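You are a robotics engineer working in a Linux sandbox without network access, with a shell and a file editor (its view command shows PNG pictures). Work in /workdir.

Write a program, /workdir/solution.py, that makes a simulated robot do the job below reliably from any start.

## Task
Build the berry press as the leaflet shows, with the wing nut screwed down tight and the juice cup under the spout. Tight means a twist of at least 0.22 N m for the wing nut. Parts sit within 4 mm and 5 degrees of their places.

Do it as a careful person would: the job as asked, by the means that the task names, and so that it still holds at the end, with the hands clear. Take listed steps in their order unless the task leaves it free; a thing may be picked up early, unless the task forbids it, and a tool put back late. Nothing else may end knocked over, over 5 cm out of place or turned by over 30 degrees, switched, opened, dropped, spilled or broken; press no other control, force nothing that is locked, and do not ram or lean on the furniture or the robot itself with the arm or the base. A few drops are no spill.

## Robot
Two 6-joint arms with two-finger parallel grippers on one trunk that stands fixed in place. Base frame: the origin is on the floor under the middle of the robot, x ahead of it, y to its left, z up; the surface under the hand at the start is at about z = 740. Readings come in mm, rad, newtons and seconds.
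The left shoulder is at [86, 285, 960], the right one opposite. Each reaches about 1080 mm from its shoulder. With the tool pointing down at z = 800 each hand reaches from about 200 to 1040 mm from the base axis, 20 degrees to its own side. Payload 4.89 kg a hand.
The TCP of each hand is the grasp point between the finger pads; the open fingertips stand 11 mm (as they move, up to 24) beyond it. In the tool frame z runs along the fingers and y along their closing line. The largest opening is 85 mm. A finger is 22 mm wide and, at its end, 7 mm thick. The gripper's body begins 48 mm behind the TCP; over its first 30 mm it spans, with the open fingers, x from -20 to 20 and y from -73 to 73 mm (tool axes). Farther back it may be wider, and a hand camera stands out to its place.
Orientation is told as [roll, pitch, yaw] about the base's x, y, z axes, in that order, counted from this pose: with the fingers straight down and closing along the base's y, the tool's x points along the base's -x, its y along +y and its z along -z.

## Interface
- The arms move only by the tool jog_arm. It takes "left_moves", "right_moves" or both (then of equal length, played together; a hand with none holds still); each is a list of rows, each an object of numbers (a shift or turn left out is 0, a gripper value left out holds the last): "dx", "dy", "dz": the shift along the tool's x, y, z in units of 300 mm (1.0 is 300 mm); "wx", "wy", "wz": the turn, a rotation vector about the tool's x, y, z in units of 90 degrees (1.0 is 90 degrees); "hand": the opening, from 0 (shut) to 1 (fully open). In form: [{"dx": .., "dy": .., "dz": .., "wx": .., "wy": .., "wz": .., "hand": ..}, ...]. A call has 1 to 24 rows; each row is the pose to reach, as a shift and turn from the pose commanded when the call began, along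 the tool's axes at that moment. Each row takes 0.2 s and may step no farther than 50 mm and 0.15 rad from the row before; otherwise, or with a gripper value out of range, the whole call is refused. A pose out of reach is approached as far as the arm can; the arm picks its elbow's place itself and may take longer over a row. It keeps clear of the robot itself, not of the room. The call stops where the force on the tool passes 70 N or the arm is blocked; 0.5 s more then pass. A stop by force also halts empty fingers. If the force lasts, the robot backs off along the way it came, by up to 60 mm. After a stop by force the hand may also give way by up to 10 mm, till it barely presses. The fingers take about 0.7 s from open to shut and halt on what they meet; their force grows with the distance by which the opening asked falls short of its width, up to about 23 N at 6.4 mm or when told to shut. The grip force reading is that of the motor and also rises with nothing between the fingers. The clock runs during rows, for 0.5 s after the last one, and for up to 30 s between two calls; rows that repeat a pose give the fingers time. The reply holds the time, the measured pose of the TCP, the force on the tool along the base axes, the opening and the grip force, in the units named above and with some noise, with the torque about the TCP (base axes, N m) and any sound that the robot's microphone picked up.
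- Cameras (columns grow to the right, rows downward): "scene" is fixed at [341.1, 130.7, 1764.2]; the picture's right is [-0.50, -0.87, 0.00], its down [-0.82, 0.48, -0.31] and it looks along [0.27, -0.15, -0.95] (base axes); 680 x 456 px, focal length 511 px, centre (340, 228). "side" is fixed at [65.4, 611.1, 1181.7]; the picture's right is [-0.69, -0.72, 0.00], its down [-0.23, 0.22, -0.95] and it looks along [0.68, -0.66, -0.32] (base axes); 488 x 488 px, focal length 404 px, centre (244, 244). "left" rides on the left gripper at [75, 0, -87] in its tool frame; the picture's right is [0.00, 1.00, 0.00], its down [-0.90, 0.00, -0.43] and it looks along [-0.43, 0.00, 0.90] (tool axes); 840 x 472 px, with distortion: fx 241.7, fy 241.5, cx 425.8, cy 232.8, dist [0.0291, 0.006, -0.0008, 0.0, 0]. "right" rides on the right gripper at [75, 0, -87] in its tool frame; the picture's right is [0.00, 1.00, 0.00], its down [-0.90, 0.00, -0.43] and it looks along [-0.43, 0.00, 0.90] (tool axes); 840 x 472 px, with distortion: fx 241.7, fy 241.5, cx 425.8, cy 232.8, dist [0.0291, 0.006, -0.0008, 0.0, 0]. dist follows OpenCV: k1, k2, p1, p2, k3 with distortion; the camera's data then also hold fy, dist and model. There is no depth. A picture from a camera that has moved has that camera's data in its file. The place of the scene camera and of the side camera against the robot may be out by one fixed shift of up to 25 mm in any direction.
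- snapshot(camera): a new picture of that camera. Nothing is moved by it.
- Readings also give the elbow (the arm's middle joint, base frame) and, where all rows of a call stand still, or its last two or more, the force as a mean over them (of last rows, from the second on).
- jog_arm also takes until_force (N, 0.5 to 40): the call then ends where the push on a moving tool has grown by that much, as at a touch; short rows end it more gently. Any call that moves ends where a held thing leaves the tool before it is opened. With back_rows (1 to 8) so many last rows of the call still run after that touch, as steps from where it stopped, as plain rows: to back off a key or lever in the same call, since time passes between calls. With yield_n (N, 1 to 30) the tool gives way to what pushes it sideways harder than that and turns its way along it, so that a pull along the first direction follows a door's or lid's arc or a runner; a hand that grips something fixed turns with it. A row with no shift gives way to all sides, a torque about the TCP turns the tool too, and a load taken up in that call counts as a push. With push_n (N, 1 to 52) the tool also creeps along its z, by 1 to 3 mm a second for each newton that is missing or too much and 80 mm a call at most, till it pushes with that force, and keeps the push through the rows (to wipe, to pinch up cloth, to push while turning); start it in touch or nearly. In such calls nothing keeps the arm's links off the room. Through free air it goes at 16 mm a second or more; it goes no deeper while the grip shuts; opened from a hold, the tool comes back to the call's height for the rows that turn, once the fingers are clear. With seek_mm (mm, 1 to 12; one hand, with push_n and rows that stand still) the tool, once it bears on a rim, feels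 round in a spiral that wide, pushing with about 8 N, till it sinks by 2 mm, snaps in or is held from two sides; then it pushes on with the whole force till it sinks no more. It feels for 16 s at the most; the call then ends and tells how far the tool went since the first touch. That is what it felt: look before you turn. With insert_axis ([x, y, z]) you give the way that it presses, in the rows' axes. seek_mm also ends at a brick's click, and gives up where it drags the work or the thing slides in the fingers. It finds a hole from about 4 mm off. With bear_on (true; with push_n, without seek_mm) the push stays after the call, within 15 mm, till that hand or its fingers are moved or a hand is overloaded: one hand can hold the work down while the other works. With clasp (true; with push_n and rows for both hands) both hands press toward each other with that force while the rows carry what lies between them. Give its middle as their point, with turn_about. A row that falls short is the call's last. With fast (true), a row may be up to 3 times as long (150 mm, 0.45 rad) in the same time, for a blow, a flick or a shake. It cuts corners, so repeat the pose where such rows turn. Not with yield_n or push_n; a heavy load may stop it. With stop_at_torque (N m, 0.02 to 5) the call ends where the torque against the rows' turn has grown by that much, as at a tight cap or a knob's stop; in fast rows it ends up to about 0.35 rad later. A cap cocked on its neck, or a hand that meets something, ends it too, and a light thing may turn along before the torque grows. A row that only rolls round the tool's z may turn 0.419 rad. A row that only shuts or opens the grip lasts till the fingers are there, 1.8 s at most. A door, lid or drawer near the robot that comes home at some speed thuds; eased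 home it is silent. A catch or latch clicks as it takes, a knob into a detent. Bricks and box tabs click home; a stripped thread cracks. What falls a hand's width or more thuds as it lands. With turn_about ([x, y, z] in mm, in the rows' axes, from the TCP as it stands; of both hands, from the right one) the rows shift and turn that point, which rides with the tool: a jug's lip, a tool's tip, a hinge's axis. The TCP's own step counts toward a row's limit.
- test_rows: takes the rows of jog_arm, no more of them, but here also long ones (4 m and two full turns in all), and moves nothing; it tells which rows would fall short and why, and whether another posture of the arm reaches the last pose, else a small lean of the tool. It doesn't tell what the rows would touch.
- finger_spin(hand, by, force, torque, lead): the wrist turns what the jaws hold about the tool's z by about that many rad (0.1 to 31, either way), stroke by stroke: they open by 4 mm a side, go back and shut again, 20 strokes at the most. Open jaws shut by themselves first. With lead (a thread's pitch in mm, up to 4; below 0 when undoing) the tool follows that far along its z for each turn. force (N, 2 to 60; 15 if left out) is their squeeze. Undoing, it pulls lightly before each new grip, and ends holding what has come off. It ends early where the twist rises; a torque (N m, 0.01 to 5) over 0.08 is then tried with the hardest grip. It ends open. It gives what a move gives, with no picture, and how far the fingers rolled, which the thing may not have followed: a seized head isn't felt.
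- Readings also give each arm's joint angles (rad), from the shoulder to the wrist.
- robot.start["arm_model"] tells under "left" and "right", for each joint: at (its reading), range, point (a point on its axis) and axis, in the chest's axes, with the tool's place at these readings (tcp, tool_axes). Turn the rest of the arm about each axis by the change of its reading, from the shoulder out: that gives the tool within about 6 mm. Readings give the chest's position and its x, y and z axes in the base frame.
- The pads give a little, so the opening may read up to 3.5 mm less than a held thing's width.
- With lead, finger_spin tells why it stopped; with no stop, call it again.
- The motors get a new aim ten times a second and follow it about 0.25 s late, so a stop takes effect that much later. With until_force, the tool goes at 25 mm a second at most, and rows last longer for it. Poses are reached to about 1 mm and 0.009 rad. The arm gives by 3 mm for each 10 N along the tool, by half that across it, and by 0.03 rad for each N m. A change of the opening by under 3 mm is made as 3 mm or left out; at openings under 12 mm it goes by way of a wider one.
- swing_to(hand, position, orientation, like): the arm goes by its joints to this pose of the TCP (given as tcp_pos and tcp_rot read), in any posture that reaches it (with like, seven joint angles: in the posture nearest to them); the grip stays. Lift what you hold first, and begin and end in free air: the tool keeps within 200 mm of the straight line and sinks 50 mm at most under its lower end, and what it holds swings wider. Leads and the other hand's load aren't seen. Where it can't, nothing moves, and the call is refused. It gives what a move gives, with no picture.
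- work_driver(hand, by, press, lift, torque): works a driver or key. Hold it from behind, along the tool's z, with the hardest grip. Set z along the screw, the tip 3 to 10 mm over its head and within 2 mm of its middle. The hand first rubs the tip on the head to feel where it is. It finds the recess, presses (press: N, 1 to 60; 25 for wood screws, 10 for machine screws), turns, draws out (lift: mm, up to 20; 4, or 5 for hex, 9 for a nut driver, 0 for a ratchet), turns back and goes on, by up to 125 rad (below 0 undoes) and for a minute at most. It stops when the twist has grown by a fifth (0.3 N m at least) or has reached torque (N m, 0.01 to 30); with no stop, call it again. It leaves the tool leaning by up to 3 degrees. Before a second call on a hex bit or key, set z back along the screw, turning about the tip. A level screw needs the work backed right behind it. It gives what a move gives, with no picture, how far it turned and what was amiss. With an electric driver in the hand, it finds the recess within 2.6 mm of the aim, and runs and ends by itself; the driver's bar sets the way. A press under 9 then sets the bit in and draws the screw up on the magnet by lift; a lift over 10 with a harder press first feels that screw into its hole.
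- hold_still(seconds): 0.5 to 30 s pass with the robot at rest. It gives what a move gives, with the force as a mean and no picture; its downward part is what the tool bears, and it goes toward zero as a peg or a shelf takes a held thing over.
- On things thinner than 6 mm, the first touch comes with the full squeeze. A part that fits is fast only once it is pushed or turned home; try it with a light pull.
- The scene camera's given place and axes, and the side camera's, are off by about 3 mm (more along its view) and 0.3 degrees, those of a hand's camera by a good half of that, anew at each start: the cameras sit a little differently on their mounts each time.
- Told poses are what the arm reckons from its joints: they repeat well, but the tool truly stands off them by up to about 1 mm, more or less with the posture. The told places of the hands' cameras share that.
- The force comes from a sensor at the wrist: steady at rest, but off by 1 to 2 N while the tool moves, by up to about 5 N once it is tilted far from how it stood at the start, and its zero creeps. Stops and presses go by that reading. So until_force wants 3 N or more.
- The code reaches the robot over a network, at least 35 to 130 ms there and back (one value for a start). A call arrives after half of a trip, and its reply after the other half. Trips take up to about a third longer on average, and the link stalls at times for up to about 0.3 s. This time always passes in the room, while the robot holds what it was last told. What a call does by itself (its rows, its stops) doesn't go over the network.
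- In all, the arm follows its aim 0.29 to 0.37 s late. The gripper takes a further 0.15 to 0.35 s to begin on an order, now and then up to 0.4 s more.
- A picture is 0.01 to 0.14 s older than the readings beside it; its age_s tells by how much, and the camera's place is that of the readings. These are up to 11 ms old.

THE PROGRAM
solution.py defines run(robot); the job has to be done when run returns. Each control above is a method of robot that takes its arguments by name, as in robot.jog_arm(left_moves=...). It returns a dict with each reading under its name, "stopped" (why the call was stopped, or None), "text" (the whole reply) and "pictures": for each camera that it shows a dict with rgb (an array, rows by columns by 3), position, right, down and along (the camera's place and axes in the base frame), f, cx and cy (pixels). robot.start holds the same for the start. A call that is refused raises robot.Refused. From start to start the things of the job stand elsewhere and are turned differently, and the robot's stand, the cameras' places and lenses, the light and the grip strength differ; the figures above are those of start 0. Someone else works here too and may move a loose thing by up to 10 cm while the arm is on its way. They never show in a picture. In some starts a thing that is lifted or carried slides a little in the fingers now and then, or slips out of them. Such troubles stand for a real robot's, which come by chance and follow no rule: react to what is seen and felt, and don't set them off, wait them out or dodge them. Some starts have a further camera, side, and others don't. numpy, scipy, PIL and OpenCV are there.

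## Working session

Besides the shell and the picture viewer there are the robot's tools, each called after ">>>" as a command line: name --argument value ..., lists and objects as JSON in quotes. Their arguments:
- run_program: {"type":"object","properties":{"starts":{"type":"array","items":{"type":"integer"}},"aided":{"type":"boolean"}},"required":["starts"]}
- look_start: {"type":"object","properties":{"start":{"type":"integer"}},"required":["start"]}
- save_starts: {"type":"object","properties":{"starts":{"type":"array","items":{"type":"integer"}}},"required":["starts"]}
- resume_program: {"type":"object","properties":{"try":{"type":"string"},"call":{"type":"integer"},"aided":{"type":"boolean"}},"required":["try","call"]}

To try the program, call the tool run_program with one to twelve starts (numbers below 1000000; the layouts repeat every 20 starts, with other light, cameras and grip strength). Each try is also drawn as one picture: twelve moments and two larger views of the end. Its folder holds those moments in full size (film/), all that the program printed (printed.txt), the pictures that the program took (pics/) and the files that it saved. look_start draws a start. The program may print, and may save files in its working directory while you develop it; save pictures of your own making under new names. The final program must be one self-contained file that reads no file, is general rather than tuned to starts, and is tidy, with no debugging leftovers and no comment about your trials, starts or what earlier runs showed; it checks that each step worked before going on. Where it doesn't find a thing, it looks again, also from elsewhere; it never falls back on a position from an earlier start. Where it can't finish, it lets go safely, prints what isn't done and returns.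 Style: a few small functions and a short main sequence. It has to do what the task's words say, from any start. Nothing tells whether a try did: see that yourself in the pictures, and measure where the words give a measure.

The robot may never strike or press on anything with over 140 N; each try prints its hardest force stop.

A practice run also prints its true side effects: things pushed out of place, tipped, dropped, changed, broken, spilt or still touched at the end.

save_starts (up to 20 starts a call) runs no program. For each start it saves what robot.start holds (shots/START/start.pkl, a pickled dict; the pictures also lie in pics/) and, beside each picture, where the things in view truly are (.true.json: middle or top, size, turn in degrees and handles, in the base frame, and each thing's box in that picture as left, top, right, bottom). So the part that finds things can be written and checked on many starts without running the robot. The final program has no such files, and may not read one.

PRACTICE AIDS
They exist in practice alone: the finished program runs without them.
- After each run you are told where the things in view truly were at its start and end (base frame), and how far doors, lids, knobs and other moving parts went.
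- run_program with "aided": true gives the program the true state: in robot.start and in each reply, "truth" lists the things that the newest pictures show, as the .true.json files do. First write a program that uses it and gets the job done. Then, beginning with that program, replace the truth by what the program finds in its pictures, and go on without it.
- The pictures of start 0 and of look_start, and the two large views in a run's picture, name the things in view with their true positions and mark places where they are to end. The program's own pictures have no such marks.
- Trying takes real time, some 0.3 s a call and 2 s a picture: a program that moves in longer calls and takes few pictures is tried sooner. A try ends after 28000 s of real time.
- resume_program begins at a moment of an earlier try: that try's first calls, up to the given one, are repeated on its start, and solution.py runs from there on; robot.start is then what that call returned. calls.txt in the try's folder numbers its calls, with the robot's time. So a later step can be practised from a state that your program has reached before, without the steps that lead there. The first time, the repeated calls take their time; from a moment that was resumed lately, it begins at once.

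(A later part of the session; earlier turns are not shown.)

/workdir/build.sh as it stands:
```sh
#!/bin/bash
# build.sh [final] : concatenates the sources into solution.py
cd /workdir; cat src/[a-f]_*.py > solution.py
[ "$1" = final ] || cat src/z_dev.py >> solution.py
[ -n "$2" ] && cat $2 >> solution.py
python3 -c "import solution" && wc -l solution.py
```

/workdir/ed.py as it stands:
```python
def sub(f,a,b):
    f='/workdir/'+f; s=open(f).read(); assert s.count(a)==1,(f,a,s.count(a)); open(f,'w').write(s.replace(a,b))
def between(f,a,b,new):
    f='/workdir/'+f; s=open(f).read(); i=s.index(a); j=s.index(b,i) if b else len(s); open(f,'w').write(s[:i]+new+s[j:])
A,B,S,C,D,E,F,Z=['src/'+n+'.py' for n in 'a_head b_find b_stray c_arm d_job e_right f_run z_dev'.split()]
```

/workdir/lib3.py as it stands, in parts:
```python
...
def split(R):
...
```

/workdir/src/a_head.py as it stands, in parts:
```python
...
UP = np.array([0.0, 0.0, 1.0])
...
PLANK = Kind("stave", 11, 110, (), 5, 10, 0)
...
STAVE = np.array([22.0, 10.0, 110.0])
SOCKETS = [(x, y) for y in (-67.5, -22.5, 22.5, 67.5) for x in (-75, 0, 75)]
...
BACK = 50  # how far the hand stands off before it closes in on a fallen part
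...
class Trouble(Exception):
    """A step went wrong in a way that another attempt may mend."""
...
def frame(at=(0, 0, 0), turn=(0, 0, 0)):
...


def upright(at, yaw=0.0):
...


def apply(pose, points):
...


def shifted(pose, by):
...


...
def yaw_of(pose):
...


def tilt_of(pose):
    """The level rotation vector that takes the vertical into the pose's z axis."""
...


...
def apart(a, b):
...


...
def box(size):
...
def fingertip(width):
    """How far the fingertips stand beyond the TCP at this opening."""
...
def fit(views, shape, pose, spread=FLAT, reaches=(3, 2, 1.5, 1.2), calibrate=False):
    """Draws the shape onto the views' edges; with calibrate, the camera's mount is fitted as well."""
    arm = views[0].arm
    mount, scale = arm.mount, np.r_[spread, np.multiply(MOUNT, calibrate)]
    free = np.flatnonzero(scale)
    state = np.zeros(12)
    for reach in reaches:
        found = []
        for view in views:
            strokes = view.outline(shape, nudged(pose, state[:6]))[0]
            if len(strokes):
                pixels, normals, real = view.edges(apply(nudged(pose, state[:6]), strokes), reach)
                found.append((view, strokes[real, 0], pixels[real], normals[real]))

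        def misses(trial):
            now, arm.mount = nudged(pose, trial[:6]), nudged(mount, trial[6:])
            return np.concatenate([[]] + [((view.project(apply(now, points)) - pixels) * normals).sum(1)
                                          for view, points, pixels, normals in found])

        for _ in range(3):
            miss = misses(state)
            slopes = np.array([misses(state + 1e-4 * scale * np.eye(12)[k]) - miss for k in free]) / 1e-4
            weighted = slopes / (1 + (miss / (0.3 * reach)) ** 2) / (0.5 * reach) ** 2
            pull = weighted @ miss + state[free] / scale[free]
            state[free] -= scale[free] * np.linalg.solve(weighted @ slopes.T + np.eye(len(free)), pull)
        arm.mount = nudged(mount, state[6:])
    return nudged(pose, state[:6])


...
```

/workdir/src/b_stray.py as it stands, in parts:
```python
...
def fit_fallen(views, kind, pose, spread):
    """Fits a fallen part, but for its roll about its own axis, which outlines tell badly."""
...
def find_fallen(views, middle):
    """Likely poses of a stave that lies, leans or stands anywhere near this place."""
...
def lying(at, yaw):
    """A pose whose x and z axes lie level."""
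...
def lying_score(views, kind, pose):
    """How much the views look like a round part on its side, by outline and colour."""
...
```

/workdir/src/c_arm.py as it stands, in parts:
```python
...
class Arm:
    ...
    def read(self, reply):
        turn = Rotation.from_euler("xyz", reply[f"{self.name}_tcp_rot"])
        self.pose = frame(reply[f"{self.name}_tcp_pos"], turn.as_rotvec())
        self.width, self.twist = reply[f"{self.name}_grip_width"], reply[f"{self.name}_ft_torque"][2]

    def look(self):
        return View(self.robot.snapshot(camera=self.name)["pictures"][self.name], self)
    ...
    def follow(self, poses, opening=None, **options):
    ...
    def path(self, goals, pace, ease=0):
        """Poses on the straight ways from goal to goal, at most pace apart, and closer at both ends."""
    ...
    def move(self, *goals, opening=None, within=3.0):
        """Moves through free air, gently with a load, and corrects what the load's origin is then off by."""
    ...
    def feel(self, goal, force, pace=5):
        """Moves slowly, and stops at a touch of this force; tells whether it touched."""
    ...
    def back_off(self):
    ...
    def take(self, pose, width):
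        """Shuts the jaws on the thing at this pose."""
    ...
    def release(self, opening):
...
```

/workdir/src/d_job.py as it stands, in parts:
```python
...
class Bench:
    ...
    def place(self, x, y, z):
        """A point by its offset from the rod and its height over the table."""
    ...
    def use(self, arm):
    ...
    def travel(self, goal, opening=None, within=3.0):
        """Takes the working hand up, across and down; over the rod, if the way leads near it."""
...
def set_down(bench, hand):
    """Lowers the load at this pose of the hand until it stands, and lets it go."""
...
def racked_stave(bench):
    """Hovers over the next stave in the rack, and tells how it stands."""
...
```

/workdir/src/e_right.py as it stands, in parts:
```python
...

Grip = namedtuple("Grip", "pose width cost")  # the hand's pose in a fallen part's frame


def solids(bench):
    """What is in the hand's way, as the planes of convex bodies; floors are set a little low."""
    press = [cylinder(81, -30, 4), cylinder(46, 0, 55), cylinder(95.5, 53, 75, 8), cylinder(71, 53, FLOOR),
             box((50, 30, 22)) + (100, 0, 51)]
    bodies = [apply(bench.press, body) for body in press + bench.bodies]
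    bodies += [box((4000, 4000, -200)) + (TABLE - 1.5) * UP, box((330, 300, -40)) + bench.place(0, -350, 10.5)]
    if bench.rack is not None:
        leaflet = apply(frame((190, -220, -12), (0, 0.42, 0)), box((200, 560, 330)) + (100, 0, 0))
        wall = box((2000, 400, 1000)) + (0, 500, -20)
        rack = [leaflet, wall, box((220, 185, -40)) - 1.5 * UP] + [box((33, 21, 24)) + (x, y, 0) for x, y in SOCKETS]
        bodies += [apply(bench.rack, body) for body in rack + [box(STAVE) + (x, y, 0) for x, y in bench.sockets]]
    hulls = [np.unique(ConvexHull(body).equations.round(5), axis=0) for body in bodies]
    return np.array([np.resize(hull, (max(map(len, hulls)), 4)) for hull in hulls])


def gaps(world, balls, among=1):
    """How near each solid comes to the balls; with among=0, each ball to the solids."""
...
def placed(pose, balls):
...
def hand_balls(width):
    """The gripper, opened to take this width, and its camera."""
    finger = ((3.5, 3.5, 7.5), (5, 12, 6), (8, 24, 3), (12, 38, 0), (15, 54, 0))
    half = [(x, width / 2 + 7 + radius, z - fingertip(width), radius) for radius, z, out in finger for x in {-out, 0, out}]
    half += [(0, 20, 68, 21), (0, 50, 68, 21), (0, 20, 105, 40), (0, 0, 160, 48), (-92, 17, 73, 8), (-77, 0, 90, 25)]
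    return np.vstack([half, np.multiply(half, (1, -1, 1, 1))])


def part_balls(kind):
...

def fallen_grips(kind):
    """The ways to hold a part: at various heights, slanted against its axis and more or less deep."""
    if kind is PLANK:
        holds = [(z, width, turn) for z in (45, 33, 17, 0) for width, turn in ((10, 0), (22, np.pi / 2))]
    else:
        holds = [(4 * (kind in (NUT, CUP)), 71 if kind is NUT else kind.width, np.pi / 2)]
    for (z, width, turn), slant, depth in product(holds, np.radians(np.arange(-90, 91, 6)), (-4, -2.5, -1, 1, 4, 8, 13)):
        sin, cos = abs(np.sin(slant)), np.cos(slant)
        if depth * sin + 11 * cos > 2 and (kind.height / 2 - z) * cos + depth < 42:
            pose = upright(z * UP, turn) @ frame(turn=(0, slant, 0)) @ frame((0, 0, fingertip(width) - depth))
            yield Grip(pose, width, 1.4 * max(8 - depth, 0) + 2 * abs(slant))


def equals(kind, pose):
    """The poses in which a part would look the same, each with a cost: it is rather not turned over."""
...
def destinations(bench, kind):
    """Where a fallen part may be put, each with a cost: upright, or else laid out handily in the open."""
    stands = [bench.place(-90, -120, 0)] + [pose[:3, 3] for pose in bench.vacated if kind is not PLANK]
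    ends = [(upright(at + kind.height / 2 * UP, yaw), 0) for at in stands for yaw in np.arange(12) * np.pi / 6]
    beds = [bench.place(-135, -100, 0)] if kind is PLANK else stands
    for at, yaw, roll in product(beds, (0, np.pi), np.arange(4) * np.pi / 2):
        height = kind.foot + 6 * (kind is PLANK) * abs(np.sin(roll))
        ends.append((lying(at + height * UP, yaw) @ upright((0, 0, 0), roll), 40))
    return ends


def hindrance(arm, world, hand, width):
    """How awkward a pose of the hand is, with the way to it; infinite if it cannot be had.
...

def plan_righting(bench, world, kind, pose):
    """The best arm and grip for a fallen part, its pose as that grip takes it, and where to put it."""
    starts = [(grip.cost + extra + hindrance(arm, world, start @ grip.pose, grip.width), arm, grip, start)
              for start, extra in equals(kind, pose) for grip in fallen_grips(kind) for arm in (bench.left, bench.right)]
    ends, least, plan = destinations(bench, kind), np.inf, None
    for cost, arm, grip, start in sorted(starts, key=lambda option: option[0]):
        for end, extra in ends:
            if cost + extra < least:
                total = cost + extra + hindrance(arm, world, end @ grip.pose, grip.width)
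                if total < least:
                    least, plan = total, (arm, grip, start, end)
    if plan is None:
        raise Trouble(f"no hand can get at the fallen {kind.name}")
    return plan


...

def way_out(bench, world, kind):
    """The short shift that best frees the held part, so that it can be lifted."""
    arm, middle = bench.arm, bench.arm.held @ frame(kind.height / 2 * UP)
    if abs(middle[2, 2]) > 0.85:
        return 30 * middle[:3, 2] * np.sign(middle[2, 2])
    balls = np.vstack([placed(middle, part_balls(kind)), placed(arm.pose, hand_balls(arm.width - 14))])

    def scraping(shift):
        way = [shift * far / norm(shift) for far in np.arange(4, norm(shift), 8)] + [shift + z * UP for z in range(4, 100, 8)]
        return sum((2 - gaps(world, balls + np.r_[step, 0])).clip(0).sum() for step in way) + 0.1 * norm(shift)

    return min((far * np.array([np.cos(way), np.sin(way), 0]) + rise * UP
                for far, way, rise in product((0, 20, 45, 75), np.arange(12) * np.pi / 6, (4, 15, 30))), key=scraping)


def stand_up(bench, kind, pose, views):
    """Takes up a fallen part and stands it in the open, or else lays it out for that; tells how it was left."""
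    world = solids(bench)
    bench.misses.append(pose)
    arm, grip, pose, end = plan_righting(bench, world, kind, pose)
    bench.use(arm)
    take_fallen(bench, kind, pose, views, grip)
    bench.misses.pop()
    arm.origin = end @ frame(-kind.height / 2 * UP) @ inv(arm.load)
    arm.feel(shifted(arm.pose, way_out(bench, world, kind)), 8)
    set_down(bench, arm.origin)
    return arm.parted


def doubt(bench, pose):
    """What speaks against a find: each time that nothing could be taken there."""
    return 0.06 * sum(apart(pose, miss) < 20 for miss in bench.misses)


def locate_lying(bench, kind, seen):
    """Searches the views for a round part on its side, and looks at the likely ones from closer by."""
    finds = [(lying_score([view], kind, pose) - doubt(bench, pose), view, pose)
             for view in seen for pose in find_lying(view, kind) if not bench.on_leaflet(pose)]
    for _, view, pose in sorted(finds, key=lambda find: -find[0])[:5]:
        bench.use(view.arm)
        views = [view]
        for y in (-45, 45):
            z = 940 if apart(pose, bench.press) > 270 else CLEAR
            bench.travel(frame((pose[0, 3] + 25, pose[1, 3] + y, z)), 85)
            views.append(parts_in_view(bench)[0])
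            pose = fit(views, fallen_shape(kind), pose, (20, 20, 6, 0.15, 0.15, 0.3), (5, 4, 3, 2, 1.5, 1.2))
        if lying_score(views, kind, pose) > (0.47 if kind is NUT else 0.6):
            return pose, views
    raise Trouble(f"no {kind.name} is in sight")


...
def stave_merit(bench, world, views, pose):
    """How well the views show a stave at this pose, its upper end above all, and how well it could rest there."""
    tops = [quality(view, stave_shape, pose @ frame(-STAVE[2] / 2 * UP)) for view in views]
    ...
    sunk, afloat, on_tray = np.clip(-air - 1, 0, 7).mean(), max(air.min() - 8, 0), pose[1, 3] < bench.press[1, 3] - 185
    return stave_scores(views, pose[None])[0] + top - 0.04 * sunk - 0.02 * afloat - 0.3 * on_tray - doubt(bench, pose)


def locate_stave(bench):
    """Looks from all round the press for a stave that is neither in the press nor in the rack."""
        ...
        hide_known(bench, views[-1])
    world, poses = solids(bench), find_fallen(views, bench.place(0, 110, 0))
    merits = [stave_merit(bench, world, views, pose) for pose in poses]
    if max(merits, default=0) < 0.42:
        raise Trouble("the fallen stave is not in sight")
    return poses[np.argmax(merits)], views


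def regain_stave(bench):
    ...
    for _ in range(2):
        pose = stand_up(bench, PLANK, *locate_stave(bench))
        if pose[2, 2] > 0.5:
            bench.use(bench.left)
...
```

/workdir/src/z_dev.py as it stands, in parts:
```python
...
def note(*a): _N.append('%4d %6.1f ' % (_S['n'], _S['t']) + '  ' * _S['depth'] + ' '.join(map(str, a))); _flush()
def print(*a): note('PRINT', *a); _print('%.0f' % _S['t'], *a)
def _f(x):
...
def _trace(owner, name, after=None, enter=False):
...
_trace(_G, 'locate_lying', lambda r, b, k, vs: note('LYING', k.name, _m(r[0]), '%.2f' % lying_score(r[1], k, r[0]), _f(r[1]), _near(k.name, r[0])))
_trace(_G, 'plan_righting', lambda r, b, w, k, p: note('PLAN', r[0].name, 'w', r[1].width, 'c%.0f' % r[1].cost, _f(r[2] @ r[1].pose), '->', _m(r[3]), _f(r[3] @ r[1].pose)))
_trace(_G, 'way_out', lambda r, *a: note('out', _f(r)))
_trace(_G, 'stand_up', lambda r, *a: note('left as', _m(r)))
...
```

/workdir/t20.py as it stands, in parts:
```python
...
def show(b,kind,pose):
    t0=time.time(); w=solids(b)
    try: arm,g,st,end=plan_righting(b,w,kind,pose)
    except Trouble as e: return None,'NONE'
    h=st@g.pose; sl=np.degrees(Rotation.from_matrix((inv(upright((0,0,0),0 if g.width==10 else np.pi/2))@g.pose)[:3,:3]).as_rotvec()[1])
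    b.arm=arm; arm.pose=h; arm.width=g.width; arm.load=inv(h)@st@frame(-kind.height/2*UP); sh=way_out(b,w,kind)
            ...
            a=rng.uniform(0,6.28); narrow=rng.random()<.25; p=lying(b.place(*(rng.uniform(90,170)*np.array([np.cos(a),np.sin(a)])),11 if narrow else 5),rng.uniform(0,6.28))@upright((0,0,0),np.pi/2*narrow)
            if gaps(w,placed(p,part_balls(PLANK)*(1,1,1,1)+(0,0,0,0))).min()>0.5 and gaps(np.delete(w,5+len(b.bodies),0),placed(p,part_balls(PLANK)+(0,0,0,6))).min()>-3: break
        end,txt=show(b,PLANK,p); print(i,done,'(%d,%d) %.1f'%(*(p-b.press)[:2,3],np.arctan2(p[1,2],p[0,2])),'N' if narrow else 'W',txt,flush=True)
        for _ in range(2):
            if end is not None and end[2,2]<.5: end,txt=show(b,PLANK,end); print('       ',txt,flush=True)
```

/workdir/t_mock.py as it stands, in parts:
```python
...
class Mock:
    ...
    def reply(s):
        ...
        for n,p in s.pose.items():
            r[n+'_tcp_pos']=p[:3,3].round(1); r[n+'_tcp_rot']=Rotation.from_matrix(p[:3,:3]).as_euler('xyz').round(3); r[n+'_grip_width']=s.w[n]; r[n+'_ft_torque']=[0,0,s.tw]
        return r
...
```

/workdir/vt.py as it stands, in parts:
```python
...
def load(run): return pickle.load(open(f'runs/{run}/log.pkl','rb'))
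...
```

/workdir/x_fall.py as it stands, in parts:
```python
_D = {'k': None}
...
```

```bash
cd /workdir; cp -r src src_026; cat > o.py <<'E'
from ed import *
sub(C,'''        self.width, self.twist = reply[f"{self.name}_grip_width"], reply[f"{self.name}_ft_torque"][2]
''','''        self.width, self.twist = reply[f"{self.name}_grip_width"], reply[f"{self.name}_ft_torque"][2]
        self.weight = -reply[f"{self.name}_wrist_force"][2]
''')
sub(E,'''Grip = namedtuple("Grip", "pose width cost")  # the hand's pose in a fallen part's frame
''','''Grip = namedtuple("Grip", "pose width cost")  # the hand's pose in a fallen part's frame
PLAY = 14  # how much wider than the part the jaws open
''')
sub(E,"half = [(x, width / 2 + 7 + radius,","half = [(x, (width + PLAY) / 2 + radius,")
sub(E,"hand_balls(arm.width - 14)","hand_balls(arm.width - PLAY)")
sub(E,'''def fallen_grips(kind):
''','''def girth(kind, pose):
    """How far the top of a lying part is from its axis."""
    return abs(pose[2, :2]) @ STAVE[:2] / 2 if kind is PLANK else kind.foot


def fallen_grips(kind, depths=(-4, -2.5, -1, 1, 4, 8, 13)):
''')
sub(E,"np.radians(np.arange(-90, 91, 6)), (-4, -2.5, -1, 1, 4, 8, 13)):","np.radians(np.arange(-90, 91, 6)), depths):")
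sub(E,'''        height = kind.foot + 6 * (kind is PLANK) * abs(np.sin(roll))
        ends.append((lying(at + height * UP, yaw) @ upright((0, 0, 0), roll), 40))
''','''        pose = lying(at, yaw) @ upright((0, 0, 0), roll)
        ends.append((shifted(pose, girth(kind, pose) * UP), 40))
''')
between(E,"def plan_righting(","def way_out(",'''def holds(bench, world, kind, pose, choice):
    """The grips that can be had on a fallen part, as (cost, arm, grip, the part's pose as it takes it), best first."""
    options = [(grip.cost + extra + hindrance(arm, world, start @ grip.pose, grip.width), arm, grip, start)
               for grip, (start, extra), arm in product(choice, equals(kind, pose), (bench.left, bench.right))]
    return sorted((option for option in options if option[0] < np.inf), key=lambda option: option[0])


def plan_righting(bench, world, kind, pose):
    """The best arm and grip for a fallen part, its pose as that grip takes it, and where to put it; or None."""
    ends, least, plan = destinations(bench, kind), np.inf, None
    for cost, arm, grip, start in holds(bench, world, kind, pose, fallen_grips(kind)):
        for end, extra in ends:
            if cost + extra < least:
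                total = cost + extra + hindrance(arm, world, end @ grip.pose, grip.width)
                if total < least:
                    least, plan = total, (arm, grip, start, end)
    return plan


def bearings_on(kind, pose):
    """Poses of the shut fingers on top of a fallen part."""
    for along, yaw, pitch in product((-0.4, -0.22, 0, 0.22, 0.4), np.arange(12) * np.pi / 6, (-0.8, -0.4, 0, 0.4, 0.8)):
        top = apply(pose, along * kind.height * UP) + girth(kind, pose) * UP
        yield upright(top, yaw) @ frame(turn=(0, pitch, 0)) @ frame((-9 * np.sign(pitch), 0, fingertip(0)))


def plan_drag(bench, world, kind, pose):
    """The arm, the pose of its shut fingers on a fallen part, and the level shift that gets the part into the open."""
    body, options = placed(pose, part_balls(kind)), []
    snug = np.minimum(gaps(world, body), 1) - 1
    for far, way in product((20, 45, 80), np.arange(24) * np.pi / 12):
        shift = far * np.array([np.cos(way), np.sin(way), 0])
        if all((gaps(world, body + np.r_[share * shift, 0]) > snug).all() for share in np.linspace(0.1, 1, 10)):
            costs = [hold[0] for hold in holds(bench, world, kind, shifted(pose, shift), list(fallen_grips(kind, [8]))[::2])]
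            options.append((min(costs + [60]) - 0.05 * far, shift))
    starts = [(arm, hand) for hand, arm in product(bearings_on(kind, pose), (bench.left, bench.right))
              if hindrance(arm, world, hand, -PLAY) < np.inf]
    for _, shift in sorted(options, key=lambda option: option[0]):
        costs = [sum(hindrance(arm, world, shifted(hand, share * shift), -PLAY) for share in (0, 0.3, 0.6, 1)) for arm, hand in starts]
        if min(costs, default=np.inf) < np.inf:
            return (*starts[np.argmin(costs)], shift)
    raise Trouble(f"no hand can get at the fallen {kind.name}")


def drag(bench, world, kind, pose):
    """Presses on a fallen part with the shut fingers, and draws it along."""
    arm, hand, shift = plan_drag(bench, world, kind, pose)
    bench.use(arm)
    bench.travel(hand @ frame((0, 0, BACK)), 0, within=0.8)
    arm.move(hand @ frame((0, 0, 15)), within=0.8)
    if arm.feel(hand @ frame((0, 0, -6)), 4) and norm((arm.pose - hand)[:3, 3]) < 7:
        arm.follow(arm.path([shifted(arm.pose, shift)], 5), push_n=5)
    arm.back_off()


def take_fallen(bench, kind, pose, views, grip):
    """Closes the jaws on a fallen part; tells what the empty hand weighed."""
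    arm, off = bench.arm, grip.pose @ frame((0, 0, BACK))
    bench.travel(pose @ off, grip.width + PLAY)
    pose = fit_fallen(views + [arm.look()], kind, pose, (2, 2, 1, 0.02, 0.02, 0.02))
    arm.move(pose @ off, within=0.8)
    tare = arm.weight
    try:
        if arm.feel(pose @ grip.pose, 5):
            if norm((arm.pose - pose @ grip.pose)[:3, 3]) > 5:
                raise Trouble(f"the fingers met something beside the fallen {kind.name}")
            arm.move(arm.pose @ frame((0, 0, 1)))
        arm.take(pose @ frame(-kind.height / 2 * UP), grip.width)
    except Trouble:
        arm.back_off()
        raise
    arm.load[1, 3] = 0
    return tare


''')
between(E,"def stand_up(","def locate_lying(",'''def stand_up(bench, kind, pose, views):
    """Takes up a fallen part and stands it in the open, or else lays it out for that; tells how it was left."""
    world = solids(bench)
    plan = plan_righting(bench, world, kind, pose) if misses(bench, pose) % 3 < 2 else None
    bench.misses.append(pose)
    if plan is None:
        drag(bench, world, kind, pose)
        raise Trouble(f"the fallen {kind.name} first had to be drawn into the open")
    arm, grip, pose, end = plan
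    bench.use(arm)
    tare = take_fallen(bench, kind, pose, views, grip)
    arm.feel(shifted(arm.pose, way_out(bench, world, kind)), 8)
    if arm.weight > tare + 3.2:
        arm.feel(arm.origin, 10)
        arm.release(grip.width + PLAY)
        arm.back_off()
        raise Trouble(f"the fallen {kind.name} is caught on something")
    bench.misses.pop()
    arm.origin = end @ frame(-kind.height / 2 * UP) @ inv(arm.load)
    set_down(bench, arm.origin)
    return arm.parted


def misses(bench, pose):
    """How often nothing could be taken at this place."""
    return sum(apart(pose, miss) < 20 for miss in bench.misses)


''')
sub(E,"lying_score([view], kind, pose) - doubt(bench, pose), view","lying_score([view], kind, pose) - 0.06 * misses(bench, pose), view")
sub(E," - 0.3 * on_tray - doubt(bench, pose)"," - 0.3 * on_tray")
sub(E,'''    world, poses = solids(bench), find_fallen(views, bench.place(0, 110, 0))
    merits = [stave_merit(bench, world, views, pose) for pose in poses]
    if max(merits, default=0) < 0.42:
        raise Trouble("the fallen stave is not in sight")
    return poses[np.argmax(merits)], views
''','''    world = solids(bench)
    finds = [(stave_merit(bench, world, views, pose), pose) for pose in find_fallen(views, bench.place(0, 110, 0))]
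    finds = [(merit - 0.06 * misses(bench, pose), pose) for merit, pose in finds if merit > 0.42]
    if not finds:
        raise Trouble("the fallen stave is not in sight")
    return max(finds, key=lambda find: find[0])[1], views
''')
sub(E,'''        pose = stand_up(bench, PLANK, *locate_stave(bench))
        if pose''','''        pose, views = locate_stave(bench)
        for socket in set(SOCKETS) - set(bench.sockets):
            if pose[2, 2] > 0.98 and apart(bench.rack @ frame((*socket, 0)), pose) < 7:
                bench.sockets.insert(0, socket)
                return racked_stave(bench)
        pose = stand_up(bench, PLANK, pose, views)
        if pose''')
sub(Z,"lambda r, b, w, k, p: note('PLAN', r[0].name,","lambda r, b, w, k, p: note('PLAN none') if r is None else note('PLAN', r[0].name,")
sub(Z,"_trace(_G, 'way_out'","_trace(_G, 'plan_drag', lambda r, *a: note('PLAN drag', r[0].name, _f(r[1]), _f(r[2])))\n_trace(_G, 'way_out'")
sub('t_mock.py',"r[n+'_ft_torque']=[0,0,s.tw]","r[n+'_ft_torque']=[0,0,s.tw]; r[n+'_wrist_force']=[0,0,0]")
sub('t20.py','''    try: arm,g,st,end=plan_righting(b,w,kind,pose)
    except Trouble as e: return None,'NONE'
''','''    plan=plan_righting(b,w,kind,pose)
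    if plan is None:
        try: arm,hand,sh=plan_drag(b,w,kind,pose)
        except Trouble: return None,'NONE'
        return shifted(pose,sh),'DRAG %s along %.0f tilt %.0f yaw %.1f by %s %.0fs'%(arm.name[0],apply(inv(pose),apply(hand,(0,0,-24)))[2],np.degrees(norm(tilt_of(hand))),yaw_of(hand),sh.round().tolist(),time.time()-t0)
    arm,g,st,end=plan
''')
sub('t20.py',"        for _ in range(2):","        for _ in range(3):")
E
python3 o.py; grep -n "def misses" src/*; ./build.sh; cat t_lib.py; (timeout 500 python3 t20.py 1 30 > o1.txt &  timeout 500 python3 t20.py 2 30 > o2.txt; wait); cat o1.txt o2.txt | grep -B0 -A2 -E "DRAG|NONE" | cut -c1-150; cat o1.txt o2.txt | grep -c "^[0-9]"
```

```text
src/a_head.py:346:        def misses(trial):
src/e_right.py:210:def misses(bench, pose):
1731 solution.py
import sys,time,pickle,glob; sys.path.insert(0,'/workdir')
for f in sorted(glob.glob('/workdir/src/[a-f]_*.py')): exec(open(f).read())
from vt import grid
class FA:
    def __init__(s,p):
        s.pose=frame(p['tcp'][0],Rotation.from_matrix(p['tcp'][1]@np.diag([-1.,1,-1])).as_rotvec()); s.width=p.get('width',85); s.mount=np.eye(4)
def mk(p): return View(p,FA(p))
def draw(v,items,s=2,box=None):
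    im=cv2.resize(v.lens['rgb'][...,::-1],None,fx=s,fy=s,interpolation=cv2.INTER_CUBIC)
    for shape,pose,txt in items:
        st=v.outline(shape,pose)[0]
        if len(st):
            for q in (v.project(apply(pose,st[:,0]))+.5)*s-.5: cv2.circle(im,tuple(np.round(q).astype(int)),1 if s>1.9 else 0,(255,255,0),-1)
        q=v.project(pose[:3,3])*s; cv2.putText(im,txt,(int(q[0])-15,int(q[1])),0,.4,(255,255,255))
    return im if box is None else im[int(box[1]*s):int(box[3]*s),int(box[0]*s):int(box[2]*s)]
import json
from PIL import Image
class VA:
    def __init__(s,d): s.pose,s.width,s.mount,s.load=d['pose'],d['width'],d['mount'],d['load']
_VS={}
def view(run,n):
    if run not in _VS: _VS[run]={d['n']:dict(d,f=f[:-4]) for d,f in zip(pickle.load(open(f'runs/{run}/views.pkl','rb')),[f for f in sorted(glob.glob(f'runs/{run}/pics/*.png'),key=lambda f:int(f.split('/')[-1].split('_')[0])) if '/000_' not in f])}
    d=_VS[run][n]; f=d['f']; p=json.load(open(f+'.json')); p['rgb']=np.array(Image.open(f+'.png').convert('RGB'))
    return View(p,VA(d))
def fp(x): return None if x is None else '[%.1f %.1f %.1f y%.3f t%.3f,%.3f]' % (*x[:3, 3], yaw_of(x), *tilt_of(x)[:2])
def raw(run,n,s=1,box=None): return draw(view(run,n),[],s,box)
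9 6 (157,-51) 0.4 N DRAG r along -42 tilt 46 yaw 1.6 by [-0.0, -80.0, 0.0] 2s
        r w10 slant 54 c7 tilt 36 yaw 0.4 -> UP (-90,-120) yaw 2.1 out [0.0, 0.0, 4.0] 1s
17 5 (2,-116) -2.9 W r w22 slant 60 c15 tilt 30 yaw 0.2 -> UP (-90,-120) yaw 2.1 out [-0.0, -20.0, 4.0] 1s
2 3 (146,-18) 1.8 W DRAG l along 36 tilt 23 yaw -1.6 by [21.0, 77.0, 0.0] 2s
        l w22 slant -60 c15 tilt 30 yaw 1.8 -> UP (-90,-120) yaw -0.5 out [0.0, 0.0, 4.0] 0s
18 3 (-99,-97) -2.1 W l w22 slant -60 c15 tilt 30 yaw -2.1 -> UP (-90,-120) yaw -0.5 out [-20.0, 0.0, 4.0] 1s
--
9 8 (140,-78) 2.6 W DRAG r along 27 tilt 46 yaw -1.6 by [-69.0, -40.0, 0.0] 1s
        DRAG r along 25 tilt 23 yaw 1.0 by [80.0, 0.0, 0.0] 2s
        DRAG r along -24 tilt 46 yaw -2.1 by [0.0, 80.0, 0.0] 1s
        DRAG l along -4 tilt 23 yaw -1.6 by [0.0, 80.0, 0.0] 1s
5 2 (54,-106) 0.4 N l w10 slant -54 c7 tilt 36 yaw 0.4 -> UP (-90,-120) yaw -1.0 out [20.0, 0.0, 4.0] 1s
0 8 (-123,67) 0.8 N r w10 slant 54 c7 tilt 36 yaw 0.8 -> UP (-90,-120) yaw -0.5 out [0.0, 0.0, 4.0] 1s
--
9 6 (69,88) -0.7 W DRAG l along -44 tilt 0 yaw -1.6 by [80.0, 0.0, 0.0] 1s
        l w22 slant -90 c9 tilt 0 yaw -0.7 -> lay (-135,-100) yaw -1.6 out [0.0, 0.0, 4.0] 0s
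        l w22 slant -60 c15 tilt 30 yaw -1.6 -> UP (-90,-120) yaw -0.5 out [0.0, 0.0, 4.0] 1s
--
7 8 (79,-64) 0.9 N DRAG r along -38 tilt 23 yaw 1.6 by [21.0, -77.0, 0.0] 3s
        r w10 slant 54 c7 tilt 36 yaw 0.9 -> UP (-90,-120) yaw -0.5 out [0.0, 0.0, 4.0] 1s
7 6 (144,-37) -1.7 W r w22 slant -60 c15 tilt 30 yaw -1.7 -> UP (-90,-120) yaw 0.5 out [0.0, 0.0, 4.0] 1s
60
```

```bash
cd /workdir; cat > o.py <<'E'
from ed import *
sub(E,"             box((50, 30, 22)) + (100, 0, 51)]","             box((50, 30, 22)) + (100, 0, 51), box((100, 68, -30)) + (120, 0, 3)]")
sub(E,"options.append((min(costs + [60]) - 0.05 * far, shift))","options.append((min(costs + [80]) + 0.08 * norm(pose[:3, 3] + shift - bench.place(*BED)), shift))")
sub(E,"bench.place(-135, -100, 0)","bench.place(*BED)")
sub(E,"bench.place(-90, -120, 0)","bench.place(*STAND)")
sub(E,"PLAY = 14 ","STAND, BED = (-90, -120, 0), (-135, -100, 0)  # open places by the press, to stand a part and to lay a stave\nPLAY = 14 ")
sub(A,"def misses(trial)","def errors(trial)")
sub(A,"miss = misses(state)","miss = errors(state)")
sub(A,"[misses(state + 1e-4","[errors(state + 1e-4")
sub('t20.py',"np.delete(w,5+len(b.bodies),0)","np.delete(w,6+len(b.bodies),0)")
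E
python3 o.py; ./build.sh; (timeout 500 python3 t20.py 1 90 > o1.txt &  timeout 500 python3 t20.py 2 90 > o2.txt; wait); python3 - <<'E'
L=(open('/workdir/o1.txt').read()+open('/workdir/o2.txt').read()).split('\n'); G=[]
for l in L:
    if l[:1].isdigit(): G.append([l])
    elif l: G[-1].append(l)
print(len(G), sum('UP' in g[-1] for g in G), sum('DRAG' in g[0] for g in G))
for g in G:
    if 'UP' not in g[-1] or len(g)>3: print('\n'.join(x[:110] for x in g))
E
```

```text
1732 solution.py
180 170 23
9 8 (140,-78) 2.6 W DRAG r along 27 tilt 46 yaw -1.6 by [-69.0, -40.0, 0.0] 1s
        DRAG r along -24 tilt 23 yaw 1.0 by [-0.0, -20.0, 0.0] 1s
        r w22 slant -84 c13 tilt 6 yaw 2.6 -> lay (-135,-100) yaw -1.6 out [0.0, 0.0, 4.0] 1s
        l w22 slant -60 c15 tilt 30 yaw -1.6 -> UP (-90,-120) yaw -0.5 out [0.0, 0.0, 4.0] 1s
17 2 (110,-3) -1.1 N DRAG l along 51 tilt 23 yaw -1.6 by [0.0, 20.0, 0.0] 2s
        DRAG l along -40 tilt 23 yaw 1.0 by [21.0, 77.0, 0.0] 2s
        l w10 slant -90 c9 tilt 0 yaw -1.1 -> lay (-135,-100) yaw -1.6 out [0.0, 0.0, 4.0] 0s
        l w10 slant -54 c7 tilt 36 yaw -1.6 -> UP (-90,-120) yaw -0.5 out [0.0, 0.0, 4.0] 1s
16 7 (69,88) -0.7 W DRAG l along -23 tilt 23 yaw -2.1 by [-14.0, -14.0, 0.0] 1s
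        DRAG l along 25 tilt 46 yaw 1.0 by [-17.0, 10.0, 0.0] 1s
        DRAG l along 25 tilt 46 yaw 1.0 by [14.0, -14.0, 0.0] 1s
        DRAG l along 25 tilt 46 yaw 1.0 by [-14.0, 14.0, 0.0] 1s
12 7 (135,-58) 2.7 W NONE
1 7 (49,105) 2.8 W DRAG l along 18 tilt 23 yaw -1.0 by [-80.0, 0.0, 0.0] 1s
        DRAG l along 16 tilt 23 yaw -0.5 by [-80.0, 0.0, 0.0] 1s
        l w22 slant -90 c9 tilt 0 yaw -0.4 -> lay (-135,-100) yaw -1.6 out [0.0, 0.0, 4.0] 0s
        l w22 slant -60 c15 tilt 30 yaw -1.6 -> UP (-90,-120) yaw -0.5 out [0.0, 0.0, 4.0] 1s
4 3 (95,-111) -3.1 W DRAG r along -24 tilt 23 yaw 1.6 by [0.0, 20.0, 0.0] 1s
        DRAG r along -24 tilt 23 yaw 1.6 by [-0.0, -20.0, 0.0] 1s
        DRAG r along -24 tilt 23 yaw 1.6 by [0.0, 20.0, 0.0] 1s
        DRAG r along -24 tilt 23 yaw 1.6 by [-0.0, -20.0, 0.0] 1s
7 8 (136,8) -2.3 W DRAG l along -18 tilt 23 yaw -1.6 by [-12.0, -43.0, 0.0] 1s
        DRAG r along 38 tilt 23 yaw 1.6 by [-57.0, -57.0, 0.0] 2s
        DRAG r along 44 tilt 0 yaw -0.5 by [-5.0, -19.0, 0.0] 2s
        l w22 slant -60 c19 tilt 30 yaw -2.3 -> UP (-90,-120) yaw -0.5 out [0.0, 0.0, 4.0] 1s
12 1 (34,105) -0.4 W DRAG l along 44 tilt 0 yaw -2.6 by [-14.0, 14.0, 0.0] 1s
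        DRAG l along -36 tilt 23 yaw 0.0 by [-80.0, 0.0, 0.0] 1s
        DRAG l along -0 tilt 0 yaw -0.5 by [-69.0, -40.0, 0.0] 1s
        l w22 slant 60 c15 tilt 30 yaw -0.4 -> UP (-90,-120) yaw -2.1 out [0.0, 0.0, 4.0] 1s
19 10 (143,-1) 0.3 W DRAG l along 45 tilt 23 yaw 2.1 by [-23.0, -39.0, 0.0] 1s
        DRAG l along 45 tilt 23 yaw 2.1 by [5.0, 19.0, 0.0] 2s
        DRAG l along 45 tilt 23 yaw 2.1 by [-10.0, -17.0, 0.0] 1s
        DRAG l along 45 tilt 23 yaw 2.1 by [10.0, 17.0, 0.0] 1s
19 3 (132,-12) -1.2 W NONE
12 0 (74,100) 0.3 N DRAG l along 52 tilt 23 yaw -2.6 by [-19.0, -5.0, 0.0] 2s
        DRAG l along 24 tilt 0 yaw 2.1 by [-19.0, 5.0, 0.0] 2s
        DRAG l along 44 tilt 0 yaw 1.6 by [-5.0, -19.0, 0.0] 2s
        DRAG l along 44 tilt 0 yaw 1.6 by [0.0, 20.0, 0.0] 2s
1 8 (98,-27) 1.1 N NONE
4 3 (111,41) 2.5 W DRAG l along -49 tilt 23 yaw -1.6 by [-20.0, 0.0, 0.0] 1s
        DRAG l along -25 tilt 23 yaw -2.1 by [-57.0, 57.0, 0.0] 1s
        DRAG l along 36 tilt 23 yaw -0.5 by [-77.0, 21.0, 0.0] 1s
        l w22 slant 60 c17 tilt 30 yaw -0.6 -> UP (-90,-120) yaw -2.1 out [-17.0, 10.0, 30.0] 1s
15 7 (102,-94) 0.0 W DRAG r along -24 tilt 46 yaw -1.6 by [-17.0, -10.0, 0.0] 1s
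        DRAG r along 47 tilt 46 yaw -2.1 by [0.0, 20.0, 0.0] 1s
        DRAG r along 47 tilt 46 yaw -2.1 by [-0.0, -20.0, 0.0] 1s
        DRAG r along 47 tilt 46 yaw -2.1 by [0.0, 20.0, 0.0] 1s
12 1 (82,54) 2.5 W NONE
11 1 (73,102) -2.8 W DRAG l along -43 tilt 23 yaw 2.1 by [-20.0, 0.0, 0.0] 1s
        DRAG l along -43 tilt 23 yaw 2.1 by [19.0, -5.0, 0.0] 1s
        DRAG l along -43 tilt 23 yaw 2.1 by [-19.0, 5.0, 0.0] 1s
        DRAG l along -43 tilt 23 yaw 2.1 by [19.0, -5.0, 0.0] 1s
```

```bash
cd /workdir; cat > o.py <<'E'
from ed import *
sub(E,"product((20, 45, 80), np.arange(24) * np.pi / 12)","product((24, 48, 80), np.arange(24) * np.pi / 12)")
sub(E,'''            costs = [hold[0] for hold in holds(bench, world, kind, shifted(pose, shift), list(fallen_grips(kind, [8]))[::2])]
            options.append((min(costs + [80]) + 0.08 * norm(pose[:3, 3] + shift - bench.place(*BED)), shift))
''','''            end = shifted(pose, shift)
            costs = [hold[0] for hold in holds(bench, world, kind, end, list(fallen_grips(kind, [8]))[::2])]
            options.append((min(costs + [80]) + 0.08 * norm(end[:3, 3] - bench.place(*BED)) + 15 * misses(bench, end), shift))
''')
E
python3 o.py; cp x_fall.py x1.py; cat >> x1.py <<'E'
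_STAVES, _DROPS, _ROUND, ATTEMPTS = 2, (0,1), True, 4
_pr = plan_righting
def plan_righting(bench, world, kind, pose):
    if abs(pose[2, 2]) < 0.3 and kind.name not in _D and (kind is PLANK or _D['rng'].random() < 0.3):
        _D[kind.name] = 1; note('PLAN forced drag'); return None
    return _pr(bench, world, kind, pose)
E
./build.sh dev x1.py
```

```text
1795 solution.py
```

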